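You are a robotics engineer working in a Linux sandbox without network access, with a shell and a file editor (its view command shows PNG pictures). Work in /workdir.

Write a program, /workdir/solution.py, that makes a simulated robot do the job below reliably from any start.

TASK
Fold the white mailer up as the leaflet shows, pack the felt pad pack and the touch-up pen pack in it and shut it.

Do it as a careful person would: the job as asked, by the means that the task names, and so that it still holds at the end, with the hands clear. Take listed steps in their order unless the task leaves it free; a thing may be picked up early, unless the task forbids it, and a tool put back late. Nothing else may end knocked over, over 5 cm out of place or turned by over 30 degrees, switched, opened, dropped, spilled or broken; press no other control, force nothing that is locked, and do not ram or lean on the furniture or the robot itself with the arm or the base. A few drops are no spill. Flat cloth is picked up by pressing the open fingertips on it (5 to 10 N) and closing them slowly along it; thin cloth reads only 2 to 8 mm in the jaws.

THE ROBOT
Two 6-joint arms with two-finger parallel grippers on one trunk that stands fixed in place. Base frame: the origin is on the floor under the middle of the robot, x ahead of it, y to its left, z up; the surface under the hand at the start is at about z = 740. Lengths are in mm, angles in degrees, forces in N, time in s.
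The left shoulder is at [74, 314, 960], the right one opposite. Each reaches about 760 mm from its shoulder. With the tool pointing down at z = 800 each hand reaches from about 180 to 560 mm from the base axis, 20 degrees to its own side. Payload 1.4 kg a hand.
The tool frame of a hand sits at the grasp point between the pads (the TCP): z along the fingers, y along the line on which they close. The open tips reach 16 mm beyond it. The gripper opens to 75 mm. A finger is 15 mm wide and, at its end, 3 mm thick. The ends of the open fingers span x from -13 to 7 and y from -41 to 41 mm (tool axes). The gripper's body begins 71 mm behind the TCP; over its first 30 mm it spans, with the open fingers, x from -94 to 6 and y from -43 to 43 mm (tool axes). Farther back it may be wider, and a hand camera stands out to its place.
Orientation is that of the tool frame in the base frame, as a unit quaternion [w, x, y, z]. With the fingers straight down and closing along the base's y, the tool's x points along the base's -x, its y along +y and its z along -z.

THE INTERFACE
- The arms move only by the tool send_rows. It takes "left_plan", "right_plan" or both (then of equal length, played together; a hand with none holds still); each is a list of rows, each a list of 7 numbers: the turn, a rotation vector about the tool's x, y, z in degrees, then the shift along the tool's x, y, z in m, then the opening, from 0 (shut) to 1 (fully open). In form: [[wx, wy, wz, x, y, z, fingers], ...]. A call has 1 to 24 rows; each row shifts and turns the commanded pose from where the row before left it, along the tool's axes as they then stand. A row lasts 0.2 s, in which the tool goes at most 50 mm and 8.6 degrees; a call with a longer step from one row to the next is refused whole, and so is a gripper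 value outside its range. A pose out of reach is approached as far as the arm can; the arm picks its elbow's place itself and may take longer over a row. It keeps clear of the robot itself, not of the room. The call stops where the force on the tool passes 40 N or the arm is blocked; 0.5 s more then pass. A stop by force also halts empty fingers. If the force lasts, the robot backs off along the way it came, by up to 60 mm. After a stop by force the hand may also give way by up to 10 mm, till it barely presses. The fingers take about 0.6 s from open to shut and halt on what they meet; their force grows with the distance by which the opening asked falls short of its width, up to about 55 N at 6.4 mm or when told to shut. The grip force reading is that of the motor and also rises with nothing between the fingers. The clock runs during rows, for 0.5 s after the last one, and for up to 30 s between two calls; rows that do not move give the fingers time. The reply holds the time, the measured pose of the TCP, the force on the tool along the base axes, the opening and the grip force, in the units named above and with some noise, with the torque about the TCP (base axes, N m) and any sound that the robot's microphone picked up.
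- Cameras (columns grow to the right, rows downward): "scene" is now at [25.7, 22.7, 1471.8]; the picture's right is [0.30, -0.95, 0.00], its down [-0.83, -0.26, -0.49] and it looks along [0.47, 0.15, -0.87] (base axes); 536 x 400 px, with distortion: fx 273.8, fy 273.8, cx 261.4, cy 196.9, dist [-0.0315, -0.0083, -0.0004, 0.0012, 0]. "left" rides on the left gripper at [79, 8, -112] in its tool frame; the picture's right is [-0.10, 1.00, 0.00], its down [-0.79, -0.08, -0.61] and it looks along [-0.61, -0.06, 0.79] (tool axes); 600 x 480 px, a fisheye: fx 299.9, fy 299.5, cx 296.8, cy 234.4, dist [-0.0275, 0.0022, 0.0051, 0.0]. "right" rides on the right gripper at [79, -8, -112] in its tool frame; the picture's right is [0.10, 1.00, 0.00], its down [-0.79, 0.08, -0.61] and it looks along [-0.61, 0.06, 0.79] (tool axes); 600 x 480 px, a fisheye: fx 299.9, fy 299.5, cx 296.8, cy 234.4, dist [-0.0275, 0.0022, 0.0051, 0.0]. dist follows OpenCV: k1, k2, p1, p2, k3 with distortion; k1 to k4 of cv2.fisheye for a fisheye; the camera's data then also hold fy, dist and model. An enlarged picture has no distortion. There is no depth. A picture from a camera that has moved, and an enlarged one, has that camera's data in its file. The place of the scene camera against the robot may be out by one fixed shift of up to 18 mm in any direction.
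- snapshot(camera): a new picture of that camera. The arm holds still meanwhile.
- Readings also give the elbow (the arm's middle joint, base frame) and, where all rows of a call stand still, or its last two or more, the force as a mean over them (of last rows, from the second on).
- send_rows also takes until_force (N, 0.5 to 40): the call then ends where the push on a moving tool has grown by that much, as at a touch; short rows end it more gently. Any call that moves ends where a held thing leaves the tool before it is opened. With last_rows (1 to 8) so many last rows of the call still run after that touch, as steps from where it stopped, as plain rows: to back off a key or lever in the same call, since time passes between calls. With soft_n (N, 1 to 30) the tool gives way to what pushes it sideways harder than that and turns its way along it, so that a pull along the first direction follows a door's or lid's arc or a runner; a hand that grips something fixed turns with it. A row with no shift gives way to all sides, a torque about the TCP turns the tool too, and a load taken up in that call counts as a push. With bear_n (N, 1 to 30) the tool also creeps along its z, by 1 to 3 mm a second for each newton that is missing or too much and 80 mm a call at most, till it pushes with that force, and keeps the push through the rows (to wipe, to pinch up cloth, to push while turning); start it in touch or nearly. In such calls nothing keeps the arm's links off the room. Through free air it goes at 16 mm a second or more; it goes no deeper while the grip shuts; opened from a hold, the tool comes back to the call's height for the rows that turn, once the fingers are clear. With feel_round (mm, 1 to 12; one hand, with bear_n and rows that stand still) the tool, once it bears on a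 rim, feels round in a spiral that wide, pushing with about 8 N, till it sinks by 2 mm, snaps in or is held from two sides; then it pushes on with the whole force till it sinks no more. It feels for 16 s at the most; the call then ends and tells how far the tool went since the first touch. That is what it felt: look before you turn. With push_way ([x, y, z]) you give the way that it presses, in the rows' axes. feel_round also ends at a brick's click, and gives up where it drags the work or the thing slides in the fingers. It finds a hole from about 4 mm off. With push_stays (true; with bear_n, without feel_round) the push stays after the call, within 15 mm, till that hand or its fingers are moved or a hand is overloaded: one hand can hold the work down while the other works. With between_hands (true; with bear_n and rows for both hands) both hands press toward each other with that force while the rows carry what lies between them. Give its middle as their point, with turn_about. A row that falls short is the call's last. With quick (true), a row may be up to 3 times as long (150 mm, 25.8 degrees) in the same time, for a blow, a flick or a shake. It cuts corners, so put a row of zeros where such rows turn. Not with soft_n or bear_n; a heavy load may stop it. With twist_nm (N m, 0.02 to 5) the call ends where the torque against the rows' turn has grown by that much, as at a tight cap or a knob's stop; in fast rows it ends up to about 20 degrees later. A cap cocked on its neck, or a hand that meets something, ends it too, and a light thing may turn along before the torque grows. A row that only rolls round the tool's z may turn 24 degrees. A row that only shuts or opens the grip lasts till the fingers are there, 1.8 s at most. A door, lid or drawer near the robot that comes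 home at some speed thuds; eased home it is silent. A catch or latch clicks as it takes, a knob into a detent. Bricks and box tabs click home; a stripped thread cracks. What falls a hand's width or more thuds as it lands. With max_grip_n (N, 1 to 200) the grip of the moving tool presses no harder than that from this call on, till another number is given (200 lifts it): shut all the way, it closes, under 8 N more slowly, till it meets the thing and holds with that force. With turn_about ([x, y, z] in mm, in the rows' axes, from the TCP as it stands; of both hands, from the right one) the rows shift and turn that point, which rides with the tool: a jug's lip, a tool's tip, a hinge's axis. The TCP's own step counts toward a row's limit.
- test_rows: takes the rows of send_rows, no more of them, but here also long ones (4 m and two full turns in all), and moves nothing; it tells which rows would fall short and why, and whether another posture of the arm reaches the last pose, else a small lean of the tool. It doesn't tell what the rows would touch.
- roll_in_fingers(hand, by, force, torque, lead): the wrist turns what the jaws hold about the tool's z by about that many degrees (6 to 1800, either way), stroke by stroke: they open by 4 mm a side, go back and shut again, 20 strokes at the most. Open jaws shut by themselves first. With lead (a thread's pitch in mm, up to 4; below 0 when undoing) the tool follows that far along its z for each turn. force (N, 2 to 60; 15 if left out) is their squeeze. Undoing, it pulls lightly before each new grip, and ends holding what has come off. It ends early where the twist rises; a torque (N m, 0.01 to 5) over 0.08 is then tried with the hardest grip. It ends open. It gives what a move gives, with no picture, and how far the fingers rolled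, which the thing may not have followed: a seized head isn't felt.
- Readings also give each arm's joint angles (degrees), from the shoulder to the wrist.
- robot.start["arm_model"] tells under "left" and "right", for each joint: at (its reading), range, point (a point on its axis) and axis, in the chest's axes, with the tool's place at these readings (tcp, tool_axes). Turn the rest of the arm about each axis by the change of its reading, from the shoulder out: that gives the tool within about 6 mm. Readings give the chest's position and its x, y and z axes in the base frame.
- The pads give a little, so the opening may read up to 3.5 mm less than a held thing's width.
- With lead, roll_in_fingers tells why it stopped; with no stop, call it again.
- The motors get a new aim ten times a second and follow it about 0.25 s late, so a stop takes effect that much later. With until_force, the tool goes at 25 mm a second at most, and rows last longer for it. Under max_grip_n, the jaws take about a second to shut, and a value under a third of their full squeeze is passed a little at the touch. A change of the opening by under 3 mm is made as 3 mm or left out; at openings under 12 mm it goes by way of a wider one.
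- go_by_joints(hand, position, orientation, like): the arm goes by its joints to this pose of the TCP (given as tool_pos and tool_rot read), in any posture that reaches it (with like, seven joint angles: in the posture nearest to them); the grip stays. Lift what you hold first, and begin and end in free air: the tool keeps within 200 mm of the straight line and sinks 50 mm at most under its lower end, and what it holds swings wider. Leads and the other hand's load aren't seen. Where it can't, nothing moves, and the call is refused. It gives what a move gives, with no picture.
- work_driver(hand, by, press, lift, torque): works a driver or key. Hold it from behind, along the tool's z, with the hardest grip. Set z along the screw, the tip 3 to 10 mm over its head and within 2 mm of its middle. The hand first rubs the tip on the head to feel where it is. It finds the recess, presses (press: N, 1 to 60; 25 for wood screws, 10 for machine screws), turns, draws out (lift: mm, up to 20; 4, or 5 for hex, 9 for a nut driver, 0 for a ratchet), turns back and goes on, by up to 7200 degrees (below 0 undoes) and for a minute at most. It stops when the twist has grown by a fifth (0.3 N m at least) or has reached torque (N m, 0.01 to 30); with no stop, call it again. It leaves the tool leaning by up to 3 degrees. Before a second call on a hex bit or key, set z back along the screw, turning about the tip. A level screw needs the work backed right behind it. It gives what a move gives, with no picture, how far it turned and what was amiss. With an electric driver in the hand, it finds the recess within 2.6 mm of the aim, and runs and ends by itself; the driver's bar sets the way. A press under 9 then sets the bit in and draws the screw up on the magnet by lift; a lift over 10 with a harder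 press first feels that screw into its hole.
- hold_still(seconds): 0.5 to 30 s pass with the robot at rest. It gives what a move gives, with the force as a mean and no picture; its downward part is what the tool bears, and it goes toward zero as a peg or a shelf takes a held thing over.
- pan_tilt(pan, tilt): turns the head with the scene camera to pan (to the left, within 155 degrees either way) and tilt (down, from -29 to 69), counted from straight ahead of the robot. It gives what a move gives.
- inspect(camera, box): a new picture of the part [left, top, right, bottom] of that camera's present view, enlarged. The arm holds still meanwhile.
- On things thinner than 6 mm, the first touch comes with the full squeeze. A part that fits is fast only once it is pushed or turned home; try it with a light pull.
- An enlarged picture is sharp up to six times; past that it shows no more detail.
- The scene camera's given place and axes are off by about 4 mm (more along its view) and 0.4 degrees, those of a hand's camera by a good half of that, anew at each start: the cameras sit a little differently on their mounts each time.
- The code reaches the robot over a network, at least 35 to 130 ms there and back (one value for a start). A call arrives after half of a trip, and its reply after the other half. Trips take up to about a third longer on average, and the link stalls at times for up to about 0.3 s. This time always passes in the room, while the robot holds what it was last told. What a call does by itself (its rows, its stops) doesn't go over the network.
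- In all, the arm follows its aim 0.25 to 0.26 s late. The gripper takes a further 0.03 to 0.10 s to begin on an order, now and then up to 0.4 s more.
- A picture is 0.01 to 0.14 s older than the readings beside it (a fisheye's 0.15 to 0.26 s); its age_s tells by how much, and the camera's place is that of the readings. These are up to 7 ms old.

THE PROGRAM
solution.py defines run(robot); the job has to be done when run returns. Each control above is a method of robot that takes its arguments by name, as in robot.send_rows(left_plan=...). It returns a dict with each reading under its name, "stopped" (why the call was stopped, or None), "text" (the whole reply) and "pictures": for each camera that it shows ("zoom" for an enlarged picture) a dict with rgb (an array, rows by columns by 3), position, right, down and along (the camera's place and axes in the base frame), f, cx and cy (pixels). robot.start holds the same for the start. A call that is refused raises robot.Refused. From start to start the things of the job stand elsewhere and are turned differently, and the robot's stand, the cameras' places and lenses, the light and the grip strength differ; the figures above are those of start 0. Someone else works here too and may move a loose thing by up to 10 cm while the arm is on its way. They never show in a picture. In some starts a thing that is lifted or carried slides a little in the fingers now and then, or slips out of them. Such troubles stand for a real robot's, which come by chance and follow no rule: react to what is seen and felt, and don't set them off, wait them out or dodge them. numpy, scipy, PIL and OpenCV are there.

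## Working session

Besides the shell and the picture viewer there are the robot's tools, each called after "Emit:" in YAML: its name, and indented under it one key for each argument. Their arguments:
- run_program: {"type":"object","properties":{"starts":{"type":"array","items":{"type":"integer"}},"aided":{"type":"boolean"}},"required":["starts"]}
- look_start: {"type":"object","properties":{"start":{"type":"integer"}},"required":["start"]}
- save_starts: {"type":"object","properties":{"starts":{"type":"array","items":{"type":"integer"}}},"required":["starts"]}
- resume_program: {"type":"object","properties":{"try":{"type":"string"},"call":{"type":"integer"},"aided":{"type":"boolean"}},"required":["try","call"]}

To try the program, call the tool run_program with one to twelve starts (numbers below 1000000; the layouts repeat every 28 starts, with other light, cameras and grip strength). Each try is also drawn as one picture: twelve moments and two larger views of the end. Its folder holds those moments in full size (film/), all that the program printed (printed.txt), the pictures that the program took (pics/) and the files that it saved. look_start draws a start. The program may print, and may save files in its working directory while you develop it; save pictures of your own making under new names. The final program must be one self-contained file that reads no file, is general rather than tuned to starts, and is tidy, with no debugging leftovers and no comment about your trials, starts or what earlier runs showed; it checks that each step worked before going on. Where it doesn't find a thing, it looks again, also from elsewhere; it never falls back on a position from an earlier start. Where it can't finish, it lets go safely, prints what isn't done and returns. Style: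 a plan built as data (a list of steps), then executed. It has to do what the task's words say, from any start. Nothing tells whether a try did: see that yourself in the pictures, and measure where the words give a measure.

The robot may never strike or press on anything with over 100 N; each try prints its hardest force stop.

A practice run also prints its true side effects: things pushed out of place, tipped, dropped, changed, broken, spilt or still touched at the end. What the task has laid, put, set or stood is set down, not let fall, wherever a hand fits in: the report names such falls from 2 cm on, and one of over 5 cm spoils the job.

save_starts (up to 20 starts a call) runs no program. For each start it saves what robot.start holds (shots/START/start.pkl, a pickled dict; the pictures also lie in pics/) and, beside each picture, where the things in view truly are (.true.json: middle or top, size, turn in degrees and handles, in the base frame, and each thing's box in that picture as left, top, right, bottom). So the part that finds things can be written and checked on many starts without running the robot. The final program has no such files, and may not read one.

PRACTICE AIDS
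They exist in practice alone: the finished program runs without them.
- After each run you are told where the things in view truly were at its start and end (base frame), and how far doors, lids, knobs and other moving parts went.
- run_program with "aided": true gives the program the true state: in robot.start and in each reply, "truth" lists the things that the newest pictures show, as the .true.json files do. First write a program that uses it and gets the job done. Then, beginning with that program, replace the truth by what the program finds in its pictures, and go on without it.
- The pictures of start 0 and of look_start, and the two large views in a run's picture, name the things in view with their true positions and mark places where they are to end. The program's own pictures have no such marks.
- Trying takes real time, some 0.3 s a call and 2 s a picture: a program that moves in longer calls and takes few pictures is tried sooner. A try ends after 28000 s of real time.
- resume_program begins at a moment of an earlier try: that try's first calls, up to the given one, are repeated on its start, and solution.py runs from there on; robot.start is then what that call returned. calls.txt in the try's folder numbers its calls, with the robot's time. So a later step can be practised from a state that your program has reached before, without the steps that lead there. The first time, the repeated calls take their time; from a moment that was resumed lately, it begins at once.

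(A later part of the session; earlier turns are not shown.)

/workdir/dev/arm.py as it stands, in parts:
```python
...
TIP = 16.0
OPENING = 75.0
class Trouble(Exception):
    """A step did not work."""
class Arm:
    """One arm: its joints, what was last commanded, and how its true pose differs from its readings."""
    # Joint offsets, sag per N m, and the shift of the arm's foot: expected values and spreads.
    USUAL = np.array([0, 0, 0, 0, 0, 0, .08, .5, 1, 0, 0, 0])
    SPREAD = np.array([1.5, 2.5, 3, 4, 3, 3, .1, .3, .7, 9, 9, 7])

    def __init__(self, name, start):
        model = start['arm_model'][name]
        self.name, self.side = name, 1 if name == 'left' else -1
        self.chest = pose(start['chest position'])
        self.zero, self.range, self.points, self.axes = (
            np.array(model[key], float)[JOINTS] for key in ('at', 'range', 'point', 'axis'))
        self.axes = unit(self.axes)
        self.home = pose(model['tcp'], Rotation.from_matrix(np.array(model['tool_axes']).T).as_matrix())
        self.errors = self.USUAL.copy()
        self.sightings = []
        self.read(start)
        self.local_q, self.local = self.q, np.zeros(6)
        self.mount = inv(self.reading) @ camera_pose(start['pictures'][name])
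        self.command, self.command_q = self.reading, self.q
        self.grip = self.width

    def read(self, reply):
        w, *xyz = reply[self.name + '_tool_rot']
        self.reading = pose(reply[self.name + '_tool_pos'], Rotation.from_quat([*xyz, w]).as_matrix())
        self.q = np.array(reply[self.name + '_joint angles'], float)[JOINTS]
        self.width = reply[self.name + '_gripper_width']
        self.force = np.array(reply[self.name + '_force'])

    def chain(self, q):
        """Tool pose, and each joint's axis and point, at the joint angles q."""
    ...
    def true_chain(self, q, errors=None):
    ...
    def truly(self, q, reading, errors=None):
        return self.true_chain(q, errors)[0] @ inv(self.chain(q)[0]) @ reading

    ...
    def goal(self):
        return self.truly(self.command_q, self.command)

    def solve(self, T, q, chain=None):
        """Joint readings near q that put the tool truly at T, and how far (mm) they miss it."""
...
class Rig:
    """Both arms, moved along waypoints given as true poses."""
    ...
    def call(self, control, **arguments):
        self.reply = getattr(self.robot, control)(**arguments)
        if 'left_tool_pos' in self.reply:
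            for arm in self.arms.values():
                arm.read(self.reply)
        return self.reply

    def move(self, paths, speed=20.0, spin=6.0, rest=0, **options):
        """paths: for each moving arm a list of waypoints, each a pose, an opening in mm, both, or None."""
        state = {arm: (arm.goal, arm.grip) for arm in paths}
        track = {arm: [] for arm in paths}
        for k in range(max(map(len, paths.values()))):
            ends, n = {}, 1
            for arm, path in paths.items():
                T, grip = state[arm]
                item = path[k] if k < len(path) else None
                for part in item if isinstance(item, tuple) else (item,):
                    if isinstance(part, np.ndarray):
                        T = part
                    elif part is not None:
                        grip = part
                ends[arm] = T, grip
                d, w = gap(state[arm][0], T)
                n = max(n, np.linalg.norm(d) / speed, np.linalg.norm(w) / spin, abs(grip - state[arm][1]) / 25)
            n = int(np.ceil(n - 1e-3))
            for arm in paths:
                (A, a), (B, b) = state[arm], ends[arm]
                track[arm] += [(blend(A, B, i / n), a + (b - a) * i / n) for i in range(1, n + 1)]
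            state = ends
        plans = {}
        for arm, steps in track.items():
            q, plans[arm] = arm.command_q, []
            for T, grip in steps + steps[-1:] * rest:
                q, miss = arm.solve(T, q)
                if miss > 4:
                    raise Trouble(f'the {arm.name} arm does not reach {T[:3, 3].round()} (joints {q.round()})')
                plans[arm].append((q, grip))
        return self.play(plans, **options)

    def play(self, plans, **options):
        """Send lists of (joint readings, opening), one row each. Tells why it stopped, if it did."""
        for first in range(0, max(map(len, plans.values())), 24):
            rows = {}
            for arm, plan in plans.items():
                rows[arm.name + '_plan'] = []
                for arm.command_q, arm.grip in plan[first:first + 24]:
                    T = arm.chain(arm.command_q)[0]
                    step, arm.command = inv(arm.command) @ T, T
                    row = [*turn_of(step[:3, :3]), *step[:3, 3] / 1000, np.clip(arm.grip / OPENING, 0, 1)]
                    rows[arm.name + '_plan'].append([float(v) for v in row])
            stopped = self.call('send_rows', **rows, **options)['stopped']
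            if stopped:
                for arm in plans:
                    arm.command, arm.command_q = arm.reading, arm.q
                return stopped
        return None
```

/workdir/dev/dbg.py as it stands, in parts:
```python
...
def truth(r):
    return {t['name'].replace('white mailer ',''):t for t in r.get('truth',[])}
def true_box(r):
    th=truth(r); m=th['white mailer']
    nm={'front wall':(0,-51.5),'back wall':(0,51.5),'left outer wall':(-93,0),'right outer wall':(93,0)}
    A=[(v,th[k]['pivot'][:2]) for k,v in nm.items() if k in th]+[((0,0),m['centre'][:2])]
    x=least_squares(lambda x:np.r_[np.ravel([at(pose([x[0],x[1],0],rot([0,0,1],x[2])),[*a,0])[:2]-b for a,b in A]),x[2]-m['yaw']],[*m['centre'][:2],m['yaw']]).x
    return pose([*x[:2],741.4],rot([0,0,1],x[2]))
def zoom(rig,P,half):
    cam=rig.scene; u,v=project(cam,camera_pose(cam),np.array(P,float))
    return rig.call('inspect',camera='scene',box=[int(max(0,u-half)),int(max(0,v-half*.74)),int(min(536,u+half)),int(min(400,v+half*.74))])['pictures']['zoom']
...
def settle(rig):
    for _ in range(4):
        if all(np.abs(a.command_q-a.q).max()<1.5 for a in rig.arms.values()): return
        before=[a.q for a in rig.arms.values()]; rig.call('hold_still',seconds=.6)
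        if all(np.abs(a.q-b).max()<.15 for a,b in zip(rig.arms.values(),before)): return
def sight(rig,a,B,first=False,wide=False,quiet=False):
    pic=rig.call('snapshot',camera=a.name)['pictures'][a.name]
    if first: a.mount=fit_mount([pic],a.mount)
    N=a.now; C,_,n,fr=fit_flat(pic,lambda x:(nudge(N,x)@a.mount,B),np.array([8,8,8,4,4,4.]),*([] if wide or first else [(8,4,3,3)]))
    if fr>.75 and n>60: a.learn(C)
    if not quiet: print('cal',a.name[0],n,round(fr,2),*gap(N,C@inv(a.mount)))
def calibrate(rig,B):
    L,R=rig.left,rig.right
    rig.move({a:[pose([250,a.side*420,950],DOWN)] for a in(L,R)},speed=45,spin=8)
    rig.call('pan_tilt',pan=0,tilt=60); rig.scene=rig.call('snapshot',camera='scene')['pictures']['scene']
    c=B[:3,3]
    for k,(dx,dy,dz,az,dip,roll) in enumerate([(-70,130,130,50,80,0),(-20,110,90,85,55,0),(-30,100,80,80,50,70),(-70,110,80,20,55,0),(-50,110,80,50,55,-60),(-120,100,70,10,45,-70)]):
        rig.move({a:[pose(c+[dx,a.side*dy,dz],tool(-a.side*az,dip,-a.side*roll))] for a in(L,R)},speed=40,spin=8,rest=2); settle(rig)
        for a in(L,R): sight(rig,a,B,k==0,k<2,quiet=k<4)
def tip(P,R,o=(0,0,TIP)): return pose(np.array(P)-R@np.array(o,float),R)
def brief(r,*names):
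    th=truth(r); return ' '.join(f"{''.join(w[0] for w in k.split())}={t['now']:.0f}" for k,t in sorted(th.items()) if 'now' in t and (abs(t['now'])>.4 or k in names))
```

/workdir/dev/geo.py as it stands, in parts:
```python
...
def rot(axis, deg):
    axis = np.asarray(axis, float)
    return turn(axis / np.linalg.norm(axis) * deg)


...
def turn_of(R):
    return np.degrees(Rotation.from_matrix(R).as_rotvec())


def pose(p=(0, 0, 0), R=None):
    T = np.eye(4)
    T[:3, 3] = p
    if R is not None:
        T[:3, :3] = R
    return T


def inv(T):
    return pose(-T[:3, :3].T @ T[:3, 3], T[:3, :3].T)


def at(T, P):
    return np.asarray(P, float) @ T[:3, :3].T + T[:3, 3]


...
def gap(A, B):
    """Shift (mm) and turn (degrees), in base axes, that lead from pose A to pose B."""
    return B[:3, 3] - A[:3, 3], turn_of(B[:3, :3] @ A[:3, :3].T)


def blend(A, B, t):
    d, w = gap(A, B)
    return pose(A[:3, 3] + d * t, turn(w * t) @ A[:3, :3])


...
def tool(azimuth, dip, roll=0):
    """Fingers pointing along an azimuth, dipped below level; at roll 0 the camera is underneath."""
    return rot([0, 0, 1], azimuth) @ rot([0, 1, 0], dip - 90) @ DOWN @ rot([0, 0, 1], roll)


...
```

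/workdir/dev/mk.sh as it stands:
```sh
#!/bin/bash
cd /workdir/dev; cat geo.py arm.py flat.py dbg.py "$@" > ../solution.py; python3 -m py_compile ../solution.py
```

Emit:
run_program:
  starts: [6,12]
  aided: true

```text
start 6: the program ran to its end; ended at 51 s after 39 calls; force stops 0; side effects: ck box back is still touched; picture: runs/013_start6/film.png
truly, at the start (base frame, mm): white mailer middle [450.0, -18.0, 741.0], turned -83.0 degrees; felt pad pack middle [523.0, -311.0, 748.0], turned -80.0 degrees; white mailer inside top [454.0, -18.0, 743.0], turned -83.0 degrees; touch-up pen pack middle [541.0, 303.0, 748.0], turned -81.0 degrees; white mailer right front ear middle [385.0, -139.0, 741.0], turned to -0.0 degrees (shut 90.0, open 0.0); white mailer front wall middle [370.0, -28.0, 741.0], turned to 0.0 degrees (shut 90.0, open 0.0); white mailer right outer wall middle [464.0, -140.0, 741.0], turned to -0.0 degrees (shut 90.0, open 0.0); white mailer right wall top middle [468.0, -172.0, 741.0], turned to -0.0 degrees (shut 90.0, open 0.0); white mailer right inner wall middle [472.0, -203.0, 741.0], turned to -0.0 degrees (shut 90.0, open 0.0); white mailer left front ear middle [359.0, 84.0, 741.0], turned to -0.0 degrees (shut 90.0, open 0.0); white mailer right back ear middle [542.0, -121.0, 741.0], turned to 0.0 degrees (shut 90.0, open 0.0); white mailer back wall middle [530.0, -9.0, 741.0], turned to -0.0 degrees (shut 90.0, open 0.0); white mailer left outer wall middle [436.0, 103.0, 741.0], turned to -0.0 degrees (shut 90.0, open 0.0); white mailer left wall top middle [432.0, 135.0, 741.0], turned to -0.0 degrees (shut 90.0, open 0.0); white mailer left back ear middle [516.0, 102.0, 741.0], turned to 0.0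 degrees (shut 90.0, open 0.0); white mailer right lid wing middle [621.0, -102.0, 741.0], turned to 0.0 degrees (shut 90.0, open 0.0)
truly, at the end (base frame, mm): white mailer middle [456.0, -12.0, 742.0], turned -85.0 degrees; felt pad pack middle [523.0, -311.0, 748.0], turned -80.0 degrees; white mailer inside top [460.0, -12.0, 743.0], turned -85.0 degrees; touch-up pen pack middle [541.0, 303.0, 748.0], turned -81.0 degrees; white mailer back wall middle [537.0, -6.0, 741.0], turned to -0.0 degrees (shut 90.0, open 0.0); white mailer lid middle [615.0, 1.0, 741.0], turned to 0.0 degrees (shut 90.0, open 0.0); white mailer front wall middle [377.0, -19.0, 742.0], turned to -0.0 degrees (shut 90.0, open 0.0); white mailer left back ear middle [526.0, 106.0, 742.0], turned to 0.0 degrees (shut 90.0, open 0.0); white mailer right back ear middle [545.0, -118.0, 742.0], turned to 0.0 degrees (shut 90.0, open 0.0); white mailer left front ear middle [368.0, 93.0, 742.0], turned to 0.0 degrees (shut 90.0, open 0.0); white mailer left lid wing middle [607.0, 104.0, 742.0], turned to 0.0 degrees (shut 90.0, open 0.0); white mailer right lid wing middle [624.0, -102.0, 742.0], turned to 0.0 degrees (shut 90.0, open 0.0); white mailer left outer wall middle [446.0, 110.0, 742.0], turned to 0.0 degrees (shut 90.0, open 0.0); white mailer right outer wall middle [467.0, -134.0, 742.0], turned to 0.0 degrees (shut 90.0, open 0.0); white mailer tuck flap middle [690.0, 7.0, 742.0], turned to -0.0 degrees (shut 90.0, open 0.0); white mailer left wall top middle [444.0, 142.0, 742.0], turned to -0.0 degrees (shut 90.0, open 0.0)
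truly, parts that move: white mailer right front ear turns from 90 (shut) to 0 (open) degrees: -0 at the start, -0 to -0 on the way, -0 at the end; white mailer front wall turns from 90 (shut) to 0 (open) degrees: 0 at the start, 0 to 0 on the way, -0 at the end; white mailer right outer wall turns from 90 (shut) to 0 (open) degrees: -0 at the start, -0 to -0 on the way, 0 at the end; white mailer right wall top turns from 90 (shut) to 0 (open) degrees: -0 at the start, -0 to -0 on the way, -0 at the end; white mailer right inner wall turns from 90 (shut) to 0 (open) degrees: -0 at the start, -0 to -0 on the way, -0 at the end; white mailer left front ear turns from 90 (shut) to 0 (open) degrees: -0 at the start, -0 to -0 on the way, 0 at the end; white mailer right back ear turns from 90 (shut) to 0 (open) degrees: 0 at the start, 0 to 0 on the way, 0 at the end; white mailer back wall turns from 90 (shut) to 0 (open) degrees: -0 at the start, -0 to -0 on the way, -0 at the end
cal l 387 0.96 [-0.6 -0.6 -0.3] [ 0.2 -0.3 -0.1]
cal r 423 0.97 [-0.8  0.2 -0.1] [-0.2  0.4  0.3]
cal l 410 0.93 [-0.   1.7 -2.2] [ 0.4  0.2 -0.1]
cal r 432 0.93 [ 0.7 -1.8 -2.4] [-0.5  0.2  0.6]
cal l 361 0.97 [-0.3  1.7 -3.9] [0.2 0.  0. ]
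x  [451.0, -18.0, 742.0]
table [ -40.6 -115.1    0.1] [-0.8 -0.5  0. ]
[ -39.8 -101.6   -0.4] [-0.6  0.2  2.2]
    5 [ -39.8 -100.     3.4] [ 0.3 -1.5 -0.3] 
    10 [-38.1 -99.4   8.1] [ 1.7 -3.3 -0.6] 
    20 [-38.8 -96.3  16.3] [0.4 0.1 0. ] 
    30 [-39.1 -93.   23.4] [-0.8  0.8 -2. ] 
    45 [-38.9 -84.9  34. ] [-0.1 -0.6 -1.3] 
    60 [-38.7 -74.5  41.5] [-0.4  1.1  0.1] 
60  [456.0, -12.0, 742.0]
off  [456.0, -12.0, 742.0]

start 12: the program ran to its end; ended at 44 s after 39 calls; force stops 0; side effects: none; picture: runs/013_start12/film.png
truly, at the start (base frame, mm): white mailer middle [414.0, 41.0, 741.0], turned -110.0 degrees; felt pad pack middle [382.0, -352.0, 748.0], turned -107.0 degrees; white mailer inside top [417.0, 39.0, 743.0], turned -110.0 degrees; touch-up pen pack middle [535.0, 360.0, 748.0], turned 144.0 degrees; white mailer front wall middle [338.0, 68.0, 741.0], turned to 0.0 degrees (shut 90.0, open 0.0); white mailer left front ear middle [378.0, 174.0, 741.0], turned to -0.0 degrees (shut 90.0, open 0.0); white mailer right front ear middle [301.0, -38.0, 741.0], turned to -0.0 degrees (shut 90.0, open 0.0); white mailer left outer wall middle [456.0, 156.0, 741.0], turned to -0.0 degrees (shut 90.0, open 0.0); white mailer right inner wall middle [350.0, -134.0, 741.0], turned to -0.0 degrees (shut 90.0, open 0.0); white mailer right wall top middle [361.0, -105.0, 741.0], turned to -0.0 degrees (shut 90.0, open 0.0); white mailer right outer wall middle [372.0, -74.0, 741.0], turned to -0.0 degrees (shut 90.0, open 0.0); white mailer left wall top middle [467.0, 186.0, 741.0], turned to -0.0 degrees (shut 90.0, open 0.0); white mailer left inner wall middle [478.0, 216.0, 741.0], turned to -0.0 degrees (shut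 90.0, open 0.0); white mailer back wall middle [489.0, 13.0, 741.0], turned to -0.0 degrees (shut 90.0, open 0.0); white mailer left back ear middle [527.0, 119.0, 741.0], turned to 0.0 degrees (shut 90.0, open 0.0); white mailer right back ear middle [449.0, -92.0, 741.0], turned to 0.0 degrees (shut 90.0, open 0.0)
truly, at the end (base frame, mm): white mailer middle [414.0, 41.0, 741.0], turned -110.0 degrees; felt pad pack middle [382.0, -352.0, 748.0], turned -107.0 degrees; white mailer inside top [417.0, 39.0, 743.0], turned -110.0 degrees; touch-up pen pack middle [535.0, 360.0, 748.0], turned 144.0 degrees; white mailer right front ear middle [301.0, -38.0, 741.0], turned to -0.0 degrees (shut 90.0, open 0.0); white mailer right outer wall middle [372.0, -74.0, 741.0], turned to -0.0 degrees (shut 90.0, open 0.0); white mailer right wall top middle [361.0, -105.0, 741.0], turned to -0.0 degrees (shut 90.0, open 0.0); white mailer right inner wall middle [350.0, -134.0, 741.0], turned to -0.0 degrees (shut 90.0, open 0.0); white mailer front wall middle [338.0, 68.0, 741.0], turned to 0.0 degrees (shut 90.0, open 0.0); white mailer left front ear middle [378.0, 174.0, 741.0], turned to -0.0 degrees (shut 90.0, open 0.0); white mailer right back ear middle [449.0, -92.0, 741.0], turned to 0.0 degrees (shut 90.0, open 0.0); white mailer left outer wall middle [456.0, 156.0, 741.0], turned to -0.0 degrees (shut 90.0, open 0.0); white mailer back wall middle [489.0, 13.0, 741.0], turned to -0.0 degrees (shut 90.0, open 0.0); white mailer left wall top middle [467.0, 186.0, 741.0], turned to -0.0 degrees (shut 90.0, open 0.0); white mailer left inner wall middle [478.0, 216.0, 741.0], turned to -0.0 degrees (shut 90.0, open 0.0); white mailer right lid wing middle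 [528.0, -111.0, 741.0], turned to 0.0 degrees (shut 90.0, open 0.0)
truly, parts that move: white mailer front wall turns from 90 (shut) to 0 (open) degrees: 0 at the start, 0 to 0 on the way, 0 at the end; white mailer left front ear turns from 90 (shut) to 0 (open) degrees: -0 at the start, -0 to -0 on the way, -0 at the end; white mailer right front ear turns from 90 (shut) to 0 (open) degrees: -0 at the start, -0 to -0 on the way, -0 at the end; white mailer left outer wall turns from 90 (shut) to 0 (open) degrees: -0 at the start, -0 to -0 on the way, -0 at the end; white mailer right inner wall turns from 90 (shut) to 0 (open) degrees: -0 at the start, -0 to -0 on the way, -0 at the end; white mailer right wall top turns from 90 (shut) to 0 (open) degrees: -0 at the start, -0 to -0 on the way, -0 at the end; white mailer right outer wall turns from 90 (shut) to 0 (open) degrees: -0 at the start, -0 to -0 on the way, -0 at the end; white mailer left wall top turns from 90 (shut) to 0 (open) degrees: -0 at the start, -0 to -0 on the way, -0 at the end
cal l 408 0.95 [-0.5 -0.8 -0.3] [ 0.1  0.1 -0.1]
cal r 402 0.95 [-0.4  0.6 -0.3] [ 0.1 -0.1  0.1]
cal l 395 0.93 [ 0.6  1.7 -1.9] [ 0.5  0.  -0.1]
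cal r 408 0.91 [-0.6 -2.1 -2.5] [-0.5  0.2  0.2]
cal l 396 0.93 [-0.6 -1.1 -0.2] [ 0.1  0.1 -0.3]
x  [414.0, 41.0, 741.0]
table [ -40.3 -152.4   37.8] [ 0.3  0.3 -0.3]
[ -46.1 -137.7   38.3] [ 0.1 -1.7  0.9]
    5 [ -46.6 -136.7   44.1] [-1.  -0.5 -2.7] 
    10 [ -47.5 -136.4   47.9] [-0.5 -0.9 -0.7] 
    20 [ -50.4 -135.2   55.7] [-0.1 -0.4 -1.3] 
    30 [ -53.1 -131.2   63.6] [ 1.5 -1.7 -1.9] 
    45 [ -58.  -124.1   73.6] [-0.6 -1.2 -1.1] 
    60 [ -64.2 -115.4   80.6] [-0.5 -0.4 -1.6] 
60  [414.0, 41.0, 741.0]
off  [414.0, 41.0, 741.0]
```

```bash
cd /workdir; ls runs/013_start6/pics runs/013_start6/film | head -70; sed -n 1,60p runs/013_start12/calls.txt | cut -c1-200
```

```text
runs/013_start6/film:
00_0s.png
01_3s.png
02_9s.png
03_15s.png
04_21s.png
05_27s.png
06_27s.png
07_33s.png
08_39s.png
09_46s.png
10_51s.png
11_51s.png

runs/013_start6/pics:
000_left.json
000_left.png
000_right.json
000_right.png
000_scene.json
000_scene.png
003_scene.json
003_scene.png
005_left.json
005_left.png
006_right.json
006_right.png
009_left.json
009_left.png
010_right.json
010_right.png
012_left.json
012_left.png
013_right.json
013_right.png
016_left.json
016_left.png
017_right.json
017_right.png
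019_left.json
019_left.png
020_right.json
020_right.png
024_left.json
024_left.png
025_right.json
025_right.png
029_left.json
029_left.png
031_zoom.json
031_zoom.png
042_zoom.json
042_zoom.png
045_zoom.json
045_zoom.png
1 2.2 s send_rows
2 3.3 s pan_tilt
3 3.4 s snapshot
4 6.2 s send_rows
5 6.2 s snapshot
6 6.4 s snapshot
7 8.7 s send_rows
8 8.8 s snapshot
9 8.9 s snapshot
10 12.1 s send_rows
11 12.1 s snapshot
12 12.3 s snapshot
13 14.6 s send_rows
14 14.7 s snapshot
15 14.9 s snapshot
16 18.2 s send_rows
17 18.3 s snapshot
18 18.5 s snapshot
19 20.2 s send_rows
20 21.4 s hold_still
21 21.5 s snapshot
22 21.8 s snapshot
23 22.8 s send_rows
24 23.9 s hold_still
25 24.0 s snapshot
26 25.0 s send_rows
27 25.0 s inspect
28 25.8 s send_rows
29 27.6 s send_rows
30 28.6 s send_rows
31 29.5 s send_rows
32 30.7 s send_rows
33 31.9 s send_rows
34 33.4 s send_rows
35 35.0 s send_rows
36 35.1 s inspect
37 38.0 s send_rows
38 38.1 s inspect
39 43.7 s hold_still
```

View /workdir/runs/013_start6/film.png

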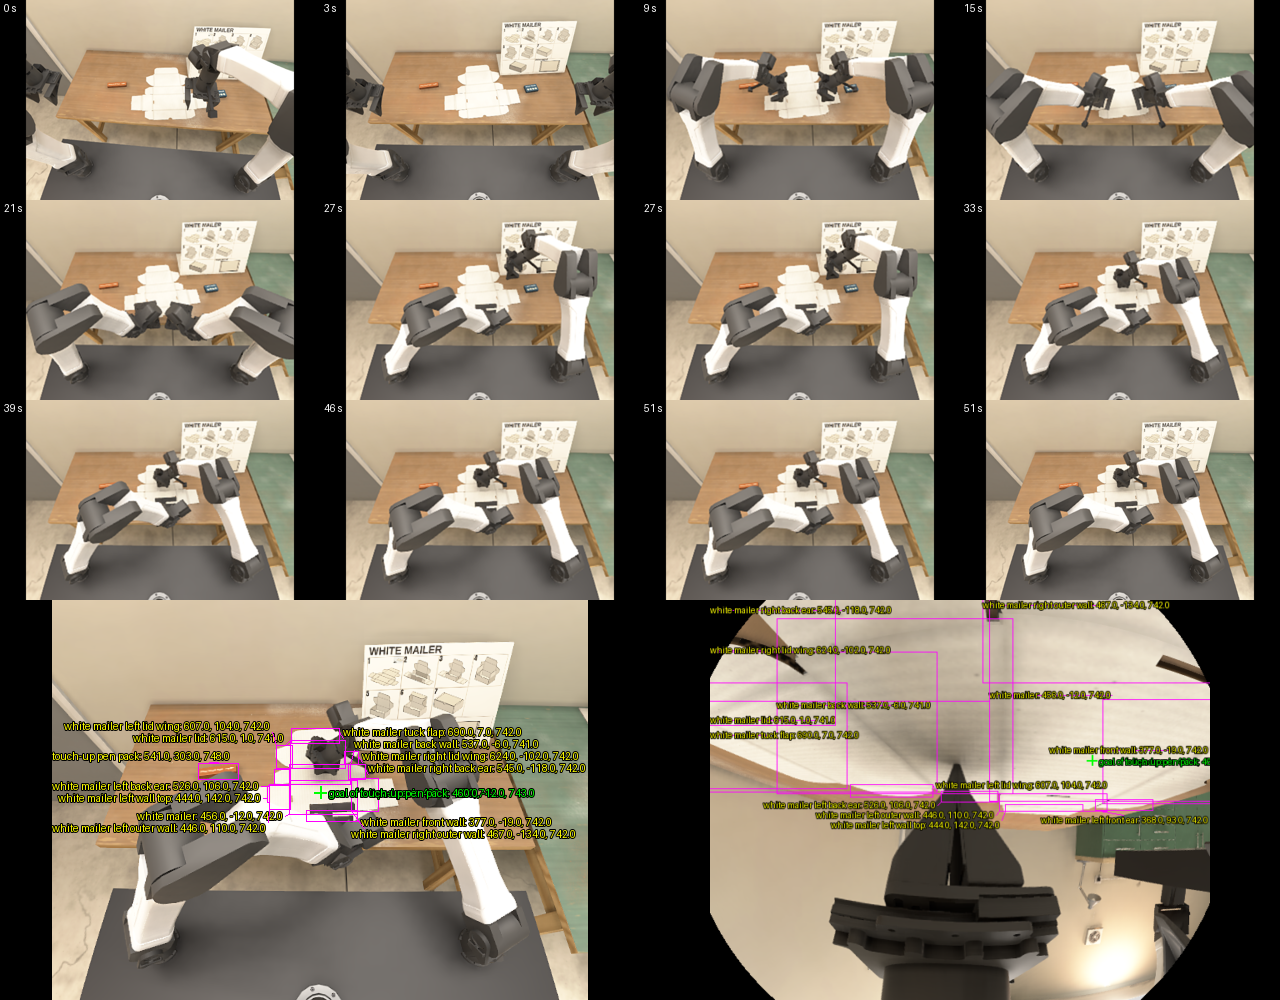

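```bash
cd /workdir/dev; python3 - <<'E'
s=open('arm.py').read()
i=s.index('    def move(self'); j=s.index('    def play(self')
s=s[:i]+'''    def move(self, paths, speed=20.0, spin=6.0, rest=0, **options):
        """paths: for each moving arm a list of waypoints. A waypoint is a pose, an opening in mm, a force in N
        (as a list) that the fingertips are to exert, a tuple of these, or None."""
        track = {arm: [(arm.goal, arm.grip, arm.push)] for arm in paths}
        for k in range(max(map(len, paths.values()))):
            ends, n = {}, 1
            for arm, path in paths.items():
                T, grip, push = before = track[arm][-1]
                item = path[k] if k < len(path) else None
                for part in item if isinstance(item, tuple) else (item,):
                    if isinstance(part, np.ndarray):
                        T = part
                    elif isinstance(part, list):
                        push = np.array(part, float)
                    elif part is not None:
                        grip = part
                ends[arm] = T, grip, push
                d, w = gap(before[0], T)
                n = max(n, np.linalg.norm(d) / speed, np.linalg.norm(w) / spin, abs(grip - before[1]) / 25,
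                        np.linalg.norm(push - before[2]) / 5)
            n = int(np.ceil(n - 1e-3))
            for arm in paths:
                (A, a, f), (B, b, g) = track[arm][-1], ends[arm]
                track[arm] += [(blend(A, B, t), a + (b - a) * t, f + (g - f) * t) for t in np.arange(1, n + 1) / n]
        plans = {}
        for arm, steps in track.items():
            q, plans[arm] = arm.goal_q, []
            for T, grip, push in steps[1:] + steps[-1:] * rest:
                q, miss = arm.solve(T, q)
                if miss > 4:
                    raise Trouble(f'the {arm.name} arm does not reach {T[:3, 3].round()} (joints {q.round()})')
                plans[arm].append((q, grip, push))
        return self.play(plans, **options)

    def play(self, plans, **options):
        """Send lists of (joint readings, opening, force), one row each. Tells why it stopped, if it did."""
        for first in range(0, max(map(len, plans.values())), 24):
            rows = {}
            for arm, plan in plans.items():
                rows[arm.name + '_plan'] = []
                for arm.goal_q, arm.grip, arm.push in plan[first:first + 24]:
                    arm.command_q = arm.goal_q + arm.give(arm.goal_q, arm.push)
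                    T = arm.chain(arm.command_q)[0]
                    step, arm.command = inv(arm.command) @ T, T
                    row = [*turn_of(step[:3, :3]), *step[:3, 3] / 1000, np.clip(arm.grip / OPENING, 0, 1)]
                    rows[arm.name + '_plan'].append([float(v) for v in row])
            stopped = self.call('send_rows', **rows, **options)['stopped']
            if stopped:
                for arm in plans:
                    arm.let_be()
                return stopped
        return None
'''
s=s.replace("""        self.command, self.command_q = self.reading, self.q
        self.grip = self.width
""","""        self.grip = self.width
        self.let_be()

    def let_be(self):
        self.command, self.command_q, self.goal_q, self.push = self.reading, self.q, self.q, np.zeros(3)
""")
s=s.replace("""        return self.truly(self.command_q, self.command)
""","""        return self.true_chain(self.goal_q)[0]

    def give(self, q, push):
        \"\"\"How far the soft joints must be commanded beyond q for the fingertips to exert this force.\"\"\"
        T, axes, points = self.chain(q)
        return np.cross(axes, at(T, [0, 0, TIP]) - points) @ push / 1000 / self.STIFFNESS
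""")
s=s.replace("""    def __init__(self, name, start):""","""    STIFFNESS = np.array([4, 6, 3.7, .3, .28, .15])  # N m per degree

    def __init__(self, name, start):""")
s=s.replace("9, 9, 7])\n\n    STIFF","9, 9, 7])\n    STIFF")
open('arm.py','w').write(s)
s=open('dbg.py').read()
s=s.replace(",(-120,100,70,10,45,-70)]","]").replace("quiet=k<4","quiet=True").replace("np.abs(a.command_q-a.q).max()<1.5","np.abs(a.goal_q-a.q).max()<1.5")
s+='''def lowest(R,w):
    P=np.array([[x,y,16] for x in(-6,6) for y in(-w/2-3,-w/2,w/2,w/2+3)]); return P[np.argmin(P@R[2])]
'''
open('dbg.py','w').write(s)
E
cat > e9.py <<'E'
def run(robot):
    rig=Rig(robot); L,R=rig.left,rig.right; B=true_box(robot.start); t0=time.time()
    calibrate(rig,B)
    Rb=B[:3,:3]; yaw=np.degrees(np.arctan2(Rb[1,1],Rb[0,1]))
    def look(tag):
        zoom(rig,at(B,[0,-30,20]),55); print(tag,brief(rig.reply),truth(rig.reply)['white mailer']['centre'])
    RR=tool(yaw+90,55,0)
    RL=rot(Rb[:,0],12)@tool(yaw-90,65,0); o=lowest(RL,75); print(o)
    X=-55
    def arc(a,r,off=0):
        a=np.radians(a); return at(B,[X,-51.5-r*np.cos(a)-off*np.sin(a),r*np.sin(a)-off*np.cos(a)])
    rig.move({R:[pose(at(B,[150,0,120]),RR)],L:[(tip(at(B,[X,-120,90]),RL,o),75),tip(at(B,[X,-119,8]),RL,o)]},rest=2); settle(rig); sight(rig,L,B)
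    rig.move({R:[(tip(at(B,[65,0,30]),RR,(6,0,16)),0),tip(at(B,[65,0,1.5]),RR,(6,0,16)),[0,0,-14]]},rest=2)
    print('hold',at(inv(B)@R.now,(6,0,16)),R.force)
    look('x'); B=true_box(rig.reply)
    rig.move({L:[tip(at(B,[X,-117,-1.4]),RL,o),[0,0,-1]]},speed=4,rest=1); print('table',at(inv(B)@L.now,o),L.force)
    F=Rb@[0,4,0]
    rig.move({L:[tip(at(B,[X,-112.4,-1.4]),RL,o),list(F+[0,0,-1])]},speed=2,rest=1); 
    print(at(inv(B)@L.now,o),L.force)
    for a in (5,10,20,30,45,60):
        rig.move({L:[(tip(arc(a,60)-[0,0,1.4+a*.15],RL,o),list(F*max(0,1-a/40)))]},speed=3); print('   ',a,at(inv(B)@L.now,o),L.force,brief(rig.reply))
    look('60')
    rig.move({L:[tip(at(B,[X,-115,35]),RL,o)]},speed=6,rest=2); look('off')
    rig.call('hold_still',seconds=5); print(brief(rig.reply))
    if truth(rig.reply)['front wall']['now']<5: return
    for top in (75,90,105,120,140,160):
        now=truth(rig.reply)['front wall']['now']
        a0=max(now-25,15)
        if top==105: rig.move({L:[tip(arc(a0,80,6),RL,o)]}); RL=tool(yaw-70,55,0); o=(6,0,16)
        rig.move({L:[(tip(arc(a0,75,6),RL,o),75 if top<100 else 0),tip(arc(a0,45,6),RL,o)]},speed=10)
        rig.move({L:[tip(arc(a,45,4),RL,o) for a in np.arange(a0,top+1,5)]},speed=5,rest=2); look(f'top {top} {L.force}')
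        rig.move({L:[tip(arc(a,45,4),RL,o) for a in np.arange(top,max(top-65,19),-5)]},speed=5,rest=2); print('  off',brief(rig.reply))
        rig.call('hold_still',seconds=8); print('  later',brief(rig.reply))
E
./mk.sh e9.py; python3 fake.py 6 v | head -3; python3 fake.py 3
```

```text
[  6.  -40.5  16. ]
cal l 2 0.5 [-0.2 -0.1 -0.4] [-2.2  0.3  0.7]
hold [ 79.3 -15.7 -13.4] [-0.3 -0.4  0.6]
dry ok 21.800000000000004
```

Emit:
run_program:
  starts: [6,3]
  aided: true

```text
start 6: the program ran to its end; ended at 45 s after 34 calls; force stops 0; side effects: ck box is still touched; picture: runs/014_start6/film.png
truly, at the start (base frame, mm): white mailer middle [450.0, -18.0, 741.0], turned -83.0 degrees; felt pad pack middle [523.0, -311.0, 748.0], turned -80.0 degrees; white mailer inside top [454.0, -18.0, 743.0], turned -83.0 degrees; touch-up pen pack middle [541.0, 303.0, 748.0], turned -81.0 degrees; white mailer right front ear middle [385.0, -139.0, 741.0], turned to -0.0 degrees (shut 90.0, open 0.0); white mailer front wall middle [370.0, -28.0, 741.0], turned to 0.0 degrees (shut 90.0, open 0.0); white mailer right outer wall middle [464.0, -140.0, 741.0], turned to -0.0 degrees (shut 90.0, open 0.0); white mailer right wall top middle [468.0, -172.0, 741.0], turned to -0.0 degrees (shut 90.0, open 0.0); white mailer right inner wall middle [472.0, -203.0, 741.0], turned to -0.0 degrees (shut 90.0, open 0.0); white mailer left front ear middle [359.0, 84.0, 741.0], turned to -0.0 degrees (shut 90.0, open 0.0); white mailer right back ear middle [542.0, -121.0, 741.0], turned to 0.0 degrees (shut 90.0, open 0.0); white mailer back wall middle [530.0, -9.0, 741.0], turned to -0.0 degrees (shut 90.0, open 0.0); white mailer left outer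 wall middle [436.0, 103.0, 741.0], turned to -0.0 degrees (shut 90.0, open 0.0); white mailer left wall top middle [432.0, 135.0, 741.0], turned to -0.0 degrees (shut 90.0, open 0.0); white mailer left back ear middle [516.0, 102.0, 741.0], turned to 0.0 degrees (shut 90.0, open 0.0); white mailer right lid wing middle [621.0, -102.0, 741.0], turned to 0.0 degrees (shut 90.0, open 0.0)
truly, at the end (base frame, mm): white mailer middle [450.0, -18.0, 741.0], turned -83.0 degrees; felt pad pack middle [523.0, -311.0, 748.0], turned -80.0 degrees; white mailer inside top [454.0, -18.0, 743.0], turned -83.0 degrees; touch-up pen pack middle [541.0, 303.0, 748.0], turned -81.0 degrees; white mailer right outer wall middle [464.0, -140.0, 741.0], turned to 0.0 degrees (shut 90.0, open 0.0); white mailer left front ear middle [359.0, 84.0, 742.0], turned to -0.0 degrees (shut 90.0, open 0.0); white mailer right wall top middle [468.0, -172.0, 741.0], turned to -0.0 degrees (shut 90.0, open 0.0); white mailer front wall middle [371.0, -27.0, 742.0], turned to 1.0 degrees (shut 90.0, open 0.0); white mailer right front ear middle [385.0, -139.0, 742.0], turned to 0.0 degrees (shut 90.0, open 0.0); white mailer right back ear middle [542.0, -121.0, 741.0], turned to 0.0 degrees (shut 90.0, open 0.0); white mailer right inner wall middle [472.0, -203.0, 741.0], turned to -0.0 degrees (shut 90.0, open 0.0); white mailer back wall middle [531.0, -9.0, 741.0], turned to 0.0 degrees (shut 90.0, open 0.0); white mailer left outer wall middle [437.0, 103.0, 742.0], turned to 0.0 degrees (shut 90.0, open 0.0); white mailer left wall top middle [433.0, 136.0, 742.0], turned to -0.0 degrees (shut 90.0, open 0.0); white mailer left inner wall middle [429.0, 167.0, 742.0], turned to -0.0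 degrees (shut 90.0, open 0.0); white mailer right lid wing middle [621.0, -103.0, 741.0], turned to 0.0 degrees (shut 90.0, open 0.0)
truly, parts that move: white mailer right front ear turns from 90 (shut) to 0 (open) degrees: -0 at the start, -0 to -0 on the way, 0 at the end; white mailer front wall turns from 90 (shut) to 0 (open) degrees: 0 at the start, 0 to 2.5 on the way, 1 at the end; white mailer right outer wall turns from 90 (shut) to 0 (open) degrees: -0 at the start, -0 to -0 on the way, 0 at the end; white mailer right wall top turns from 90 (shut) to 0 (open) degrees: -0 at the start, -0 to -0 on the way, -0 at the end; white mailer right inner wall turns from 90 (shut) to 0 (open) degrees: -0 at the start, -0 to -0 on the way, -0 at the end; white mailer left front ear turns from 90 (shut) to 0 (open) degrees: -0 at the start, -0 to -0 on the way, -0 at the end; white mailer right back ear turns from 90 (shut) to 0 (open) degrees: 0 at the start, 0 to 0 on the way, 0 at the end; white mailer back wall turns from 90 (shut) to 0 (open) degrees: -0 at the start, -0 to -0 on the way, 0 at the end
[  6.  -40.5  16. ]
cal l 332 0.97 [-0.   2.1 -1.4] [0.4 0.1 0.1]
hold [67.3 -3.9 -1.1] [ 1.1 -1.2 14.9]
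x  [450.0, -18.0, 741.0]
table [ -56.7 -117.8   -1.6] [-0.5  0.5  0.7]
[ -56.  -109.6   -1.4] [-4.7  1.4  2.4]
    5 [ -55.7 -109.2    1.9] [-3.1  0.  -1.7] fw=2
    10 [ -54.5 -101.5    7.9] [-1.7  1.2 -0.4] fw=1
    20 [ -53.5 -100.5   16.5] [-0.4  0.1 -0.7] fw=1
    30 [-55.1 -99.7  23.4] [-0.5  0.4 -1.1] fw=1
    45 [-54.9 -93.1  33.6] [ 1.4 -1.4 -1.8] fw=1
    60 [-54.4 -80.5  41.3] [-1.9  1.1 -0.4] fw=1
60 fw=1 [450.0, -18.0, 741.0]
off fw=1 [450.0, -18.0, 741.0]
fw=1

start 3: the program ran to its end; ended at 44 s after 34 calls; force stops 0; side effects: ck box is still touched; picture: runs/014_start3/film.png
truly, at the start (base frame, mm): white mailer middle [491.0, -15.0, 741.0], turned -90.0 degrees; felt pad pack middle [324.0, -464.0, 748.0], turned 105.0 degrees; white mailer inside top [495.0, -15.0, 743.0], turned -90.0 degrees; touch-up pen pack middle [476.0, 286.0, 748.0], turned -143.0 degrees; white mailer left front ear middle [413.0, 98.0, 741.0], turned to -0.0 degrees (shut 90.0, open 0.0); white mailer right front ear middle [411.0, -127.0, 741.0], turned to -0.0 degrees (shut 90.0, open 0.0); white mailer right inner wall middle [490.0, -201.0, 741.0], turned to -0.0 degrees (shut 90.0, open 0.0); white mailer right wall top middle [490.0, -170.0, 741.0], turned to -0.0 degrees (shut 90.0, open 0.0); white mailer front wall middle [411.0, -15.0, 741.0], turned to 0.0 degrees (shut 90.0, open 0.0); white mailer right outer wall middle [490.0, -138.0, 741.0], turned to -0.0 degrees (shut 90.0, open 0.0); white mailer left outer wall middle [492.0, 107.0, 741.0], turned to -0.0 degrees (shut 90.0, open 0.0); white mailer left wall top middle [492.0, 140.0, 741.0], turned to -0.0 degrees (shut 90.0, open 0.0); white mailer left inner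 wall middle [492.0, 171.0, 741.0], turned to -0.0 degrees (shut 90.0, open 0.0); white mailer right back ear middle [569.0, -128.0, 741.0], turned to 0.0 degrees (shut 90.0, open 0.0); white mailer left back ear middle [571.0, 97.0, 741.0], turned to 0.0 degrees (shut 90.0, open 0.0); white mailer back wall middle [572.0, -16.0, 741.0], turned to -0.0 degrees (shut 90.0, open 0.0)
truly, at the end (base frame, mm): white mailer middle [492.0, -15.0, 741.0], turned -91.0 degrees; felt pad pack middle [324.0, -464.0, 748.0], turned 105.0 degrees; white mailer inside top [496.0, -15.0, 743.0], turned -91.0 degrees; touch-up pen pack middle [476.0, 286.0, 748.0], turned -143.0 degrees; white mailer right outer wall middle [490.0, -138.0, 741.0], turned to 0.0 degrees (shut 90.0, open 0.0); white mailer left front ear middle [415.0, 99.0, 742.0], turned to 0.0 degrees (shut 90.0, open 0.0); white mailer front wall middle [412.0, -14.0, 742.0], turned to 1.2 degrees (shut 90.0, open 0.0); white mailer right wall top middle [489.0, -170.0, 742.0], turned to -0.0 degrees (shut 90.0, open 0.0); white mailer right front ear middle [411.0, -126.0, 742.0], turned to 0.0 degrees (shut 90.0, open 0.0); white mailer right back ear middle [569.0, -129.0, 742.0], turned to 0.0 degrees (shut 90.0, open 0.0); white mailer back wall middle [573.0, -17.0, 741.0], turned to 0.0 degrees (shut 90.0, open 0.0); white mailer right inner wall middle [489.0, -201.0, 741.0], turned to -0.0 degrees (shut 90.0, open 0.0); white mailer left outer wall middle [494.0, 107.0, 742.0], turned to 0.0 degrees (shut 90.0, open 0.0); white mailer left wall top middle [495.0, 140.0, 742.0], turned to -0.0 degrees (shut 90.0, open 0.0); white mailer left inner wall middle [495.0, 171.0, 742.0], turned to -0.0 degrees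 (shut 90.0, open 0.0); white mailer right lid wing middle [650.0, -121.0, 742.0], turned to 0.0 degrees (shut 90.0, open 0.0)
truly, parts that move: white mailer left front ear turns from 90 (shut) to 0 (open) degrees: -0 at the start, -0 to -0 on the way, 0 at the end; white mailer right front ear turns from 90 (shut) to 0 (open) degrees: -0 at the start, -0 to -0 on the way, 0 at the end; white mailer right inner wall turns from 90 (shut) to 0 (open) degrees: -0 at the start, -0 to -0 on the way, -0 at the end; white mailer right wall top turns from 90 (shut) to 0 (open) degrees: -0 at the start, -0 to -0 on the way, -0 at the end; white mailer front wall turns from 90 (shut) to 0 (open) degrees: 0 at the start, 0 to 1.3 on the way, 1.2 at the end; white mailer right outer wall turns from 90 (shut) to 0 (open) degrees: -0 at the start, -0 to -0 on the way, 0 at the end; white mailer left outer wall turns from 90 (shut) to 0 (open) degrees: -0 at the start, -0 to -0 on the way, 0 at the end; white mailer left wall top turns from 90 (shut) to 0 (open) degrees: -0 at the start, -0 to -0 on the way, -0 at the end
[  6.  -40.5  16. ]
cal l 341 0.97 [ 0.5  2.7 -1.1] [0.2 0.2 0.2]
hold [67.4 -2.5 -2.2] [ 0.2  0.4 14.1]
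x  [491.0, -15.0, 741.0]
table [ -56.4 -117.7   -0.6] [-2.4  0.   0.4]
[ -58.6 -107.1   -1.3] [-2.7  0.8  0.6]
    5 [ -57.5 -107.3    3.3] [ 1.  -0.8 -1.7] fw=1
    10 [-53.5 -97.5  10.3] [-1.1 -0.2 -0.5] fw=1
    20 [-53.9 -98.6  16.7] [-0.2 -0.5 -1. ] fw=1
    30 [-55.6 -99.4  24.3] [-0.2  0.3 -1.2] fw=1
    45 [-55.7 -94.3  33.2] [ 0.8 -0.6 -0.2] fw=1
    60 [-55.7 -81.3  42.1] [-2.1  1.2  0.4] fw=1
60 fw=1 [492.0, -15.0, 741.0]
off fw=1 [492.0, -15.0, 741.0]
fw=1
```

```bash
cd /workdir/dev
cat > e10.py <<'E'
def run(robot):
    rig=Rig(robot); L,R=rig.left,rig.right; B=true_box(robot.start); t0=time.time()
    calibrate(rig,B)
    Rb=B[:3,:3]; yaw=np.degrees(np.arctan2(Rb[1,1],Rb[0,1]))
    K='left front ear'
    def look(tag):
        zoom(rig,at(B,[-90,-70,20]),40); print(tag,brief(rig.reply))
    RR=tool(yaw+90,55,0)
    RL=tool(yaw-90,80,-90); o=lowest(RL,75)*[0,1,1]; print(o)
    Y=-76
    def arc(a,r,off=0):
        a=np.radians(a); return at(B,[-89.5-r*np.cos(a)-off*np.sin(a),Y,r*np.sin(a)-off*np.cos(a)])
    rig.move({R:[pose(at(B,[150,0,120]),RR)],L:[(tip(at(B,[-146,Y,90]),RL,o),75),tip(at(B,[-146,Y,8]),RL,o)]},rest=2); settle(rig); sight(rig,L,B)
    rig.move({R:[(tip(at(B,[60,-70,30]),RR,(6,0,16)),0),tip(at(B,[60,-70,1.5]),RR,(6,0,16)),[0,0,-12]]},rest=2)
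    look('x'); 
    rig.move({L:[tip(at(B,[-144,Y,-1.4]),RL,o),[0,0,-1]]},speed=4,rest=1); print('table',at(inv(B)@L.now,o),L.force)
    F=Rb@[3,0,0]
    rig.move({L:[tip(at(B,[-139.6,Y,-1.4]),RL,o),list(F+[0,0,-1])]},speed=2,rest=1); 
    print(at(inv(B)@L.now,o),L.force)
    for aa in ((10,20),(30,),(45,)):
        rig.move({L:[(tip(arc(a,47)-Rb@[3,0,1.4+a*.15],RL,o),list(F*max(0,1-a/60))) for a in aa]},speed=5); print('   ',aa,at(inv(B)@L.now,o),L.force,brief(rig.reply))
    look('45')
    rig.move({L:[(tip(at(B,[-146,Y,10]),RL,o),[0,0,0])]},speed=6,rest=2); look('off')
    rig.call('hold_still',seconds=5); print(brief(rig.reply))
    if truth(rig.reply)[K]['now']<5: return
    rig.move({L:[tip(at(B,[-146,Y,4]),RL,o)]},speed=6)
    RL=tool(yaw-90,55,-90)
    for top in (60,90,105,120,140,160,175):
        now=truth(rig.reply)[K]['now']
        a0=max(now-25,15)
        rig.move({L:[tip(arc(a,35,4),RL,o) for a in np.arange(a0,top+1,5)]},speed=5,rest=2); look(f'top {top} {L.force}')
        rig.move({L:[tip(arc(a,35,4),RL,o) for a in np.arange(top,max(top-80,14),-5)]},speed=5,rest=2); print('  off',brief(rig.reply))
        rig.call('hold_still',seconds=8); print('  later',brief(rig.reply))
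E
./mk.sh e10.py; python3 fake.py 6 v | head -1; python3 fake.py 3;python3 fake.py 6
```

```text
[-0.  40.5 16. ]
dry ok 18.1
dry ok 20.5
```

Emit:
run_program:
  starts: [6]
  aided: true

```text
start 6: the program ran to its end; ended at 44 s after 32 calls; force stops 0; side effects: ck box front is still touched; picture: runs/015_start6/film.png
truly, at the start (base frame, mm): white mailer middle [450.0, -18.0, 741.0], turned -83.0 degrees; felt pad pack middle [523.0, -311.0, 748.0], turned -80.0 degrees; white mailer inside top [454.0, -18.0, 743.0], turned -83.0 degrees; touch-up pen pack middle [541.0, 303.0, 748.0], turned -81.0 degrees; white mailer right front ear middle [385.0, -139.0, 741.0], turned to -0.0 degrees (shut 90.0, open 0.0); white mailer front wall middle [370.0, -28.0, 741.0], turned to 0.0 degrees (shut 90.0, open 0.0); white mailer right outer wall middle [464.0, -140.0, 741.0], turned to -0.0 degrees (shut 90.0, open 0.0); white mailer right wall top middle [468.0, -172.0, 741.0], turned to -0.0 degrees (shut 90.0, open 0.0); white mailer right inner wall middle [472.0, -203.0, 741.0], turned to -0.0 degrees (shut 90.0, open 0.0); white mailer left front ear middle [359.0, 84.0, 741.0], turned to -0.0 degrees (shut 90.0, open 0.0); white mailer right back ear middle [542.0, -121.0, 741.0], turned to 0.0 degrees (shut 90.0, open 0.0); white mailer back wall middle [530.0, -9.0, 741.0], turned to -0.0 degrees (shut 90.0, open 0.0); white mailer left outer wall middle [436.0, 103.0, 741.0], turned to -0.0 degrees (shut 90.0, open 0.0); white mailer left wall top middle [432.0, 135.0, 741.0], turned to -0.0 degrees (shut 90.0, open 0.0); white mailer left back ear middle [516.0, 102.0, 741.0], turned to 0.0 degrees (shut 90.0, open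 0.0); white mailer right lid wing middle [621.0, -102.0, 741.0], turned to 0.0 degrees (shut 90.0, open 0.0)
truly, at the end (base frame, mm): white mailer middle [450.0, -18.0, 742.0], turned -83.0 degrees; felt pad pack middle [523.0, -311.0, 748.0], turned -80.0 degrees; white mailer inside top [454.0, -18.0, 743.0], turned -83.0 degrees; touch-up pen pack middle [541.0, 303.0, 748.0], turned -81.0 degrees; white mailer left front ear middle [359.0, 84.0, 742.0], turned to 0.1 degrees (shut 90.0, open 0.0); white mailer right front ear middle [385.0, -139.0, 742.0], turned to 0.0 degrees (shut 90.0, open 0.0); white mailer front wall middle [370.0, -28.0, 741.0], turned to -0.0 degrees (shut 90.0, open 0.0); white mailer left outer wall middle [436.0, 103.0, 742.0], turned to -0.0 degrees (shut 90.0, open 0.0); white mailer right outer wall middle [464.0, -140.0, 742.0], turned to 0.0 degrees (shut 90.0, open 0.0); white mailer left wall top middle [432.0, 135.0, 742.0], turned to -0.0 degrees (shut 90.0, open 0.0); white mailer left inner wall middle [429.0, 167.0, 742.0], turned to -0.0 degrees (shut 90.0, open 0.0); white mailer right wall top middle [468.0, -172.0, 742.0], turned to -0.0 degrees (shut 90.0, open 0.0); white mailer right inner wall middle [472.0, -204.0, 742.0], turned to -0.0 degrees (shut 90.0, open 0.0); white mailer right back ear middle [542.0, -121.0, 742.0], turned to 0.0 degrees (shut 90.0, open 0.0); white mailer left back ear middle [516.0, 102.0, 742.0], turned to -0.0 degrees (shut 90.0, open 0.0); white mailer back wall middle [530.0, -9.0, 742.0], turned to -0.0 degrees (shut 90.0, open 0.0)
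truly, parts that move: white mailer right front ear turns from 90 (shut) to 0 (open) degrees: -0 at the start, -0 to -0 on the way, 0 at the end; white mailer front wall turns from 90 (shut) to 0 (open) degrees: 0 at the start, 0 to 0 on the way, -0 at the end; white mailer right outer wall turns from 90 (shut) to 0 (open) degrees: -0 at the start, -0 to -0 on the way, 0 at the end; white mailer right wall top turns from 90 (shut) to 0 (open) degrees: -0 at the start, -0 to -0 on the way, -0 at the end; white mailer right inner wall turns from 90 (shut) to 0 (open) degrees: -0 at the start, -0 to -0 on the way, -0 at the end; white mailer left front ear turns from 90 (shut) to 0 (open) degrees: -0 at the start, -0 to 0.1 on the way, 0.1 at the end; white mailer right back ear turns from 90 (shut) to 0 (open) degrees: 0 at the start, 0 to 0 on the way, 0 at the end; white mailer back wall turns from 90 (shut) to 0 (open) degrees: -0 at the start, -0 to -0 on the way, -0 at the end
[-0.  40.5 16. ]
cal l 267 0.97 [-1.8  2.2 -1.7] [0.1 0.2 0.1]
x 
table [-145.6  -75.6   -2.1] [-0.8  0.8  0.9]
[-136.7  -76.    -2.5] [-1.5  3.1  0.2]
    (10, 20) [-132.3  -74.7    9.9] [ 0.2 -0.7 -0.9] 
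    (30,) [-129.3  -74.4   15.1] [-0.1  0.5 -0.6] 
    (45,) [-123.4  -76.7   22.8] [ 0.9  0.5 -0.6] 
45 
off
```

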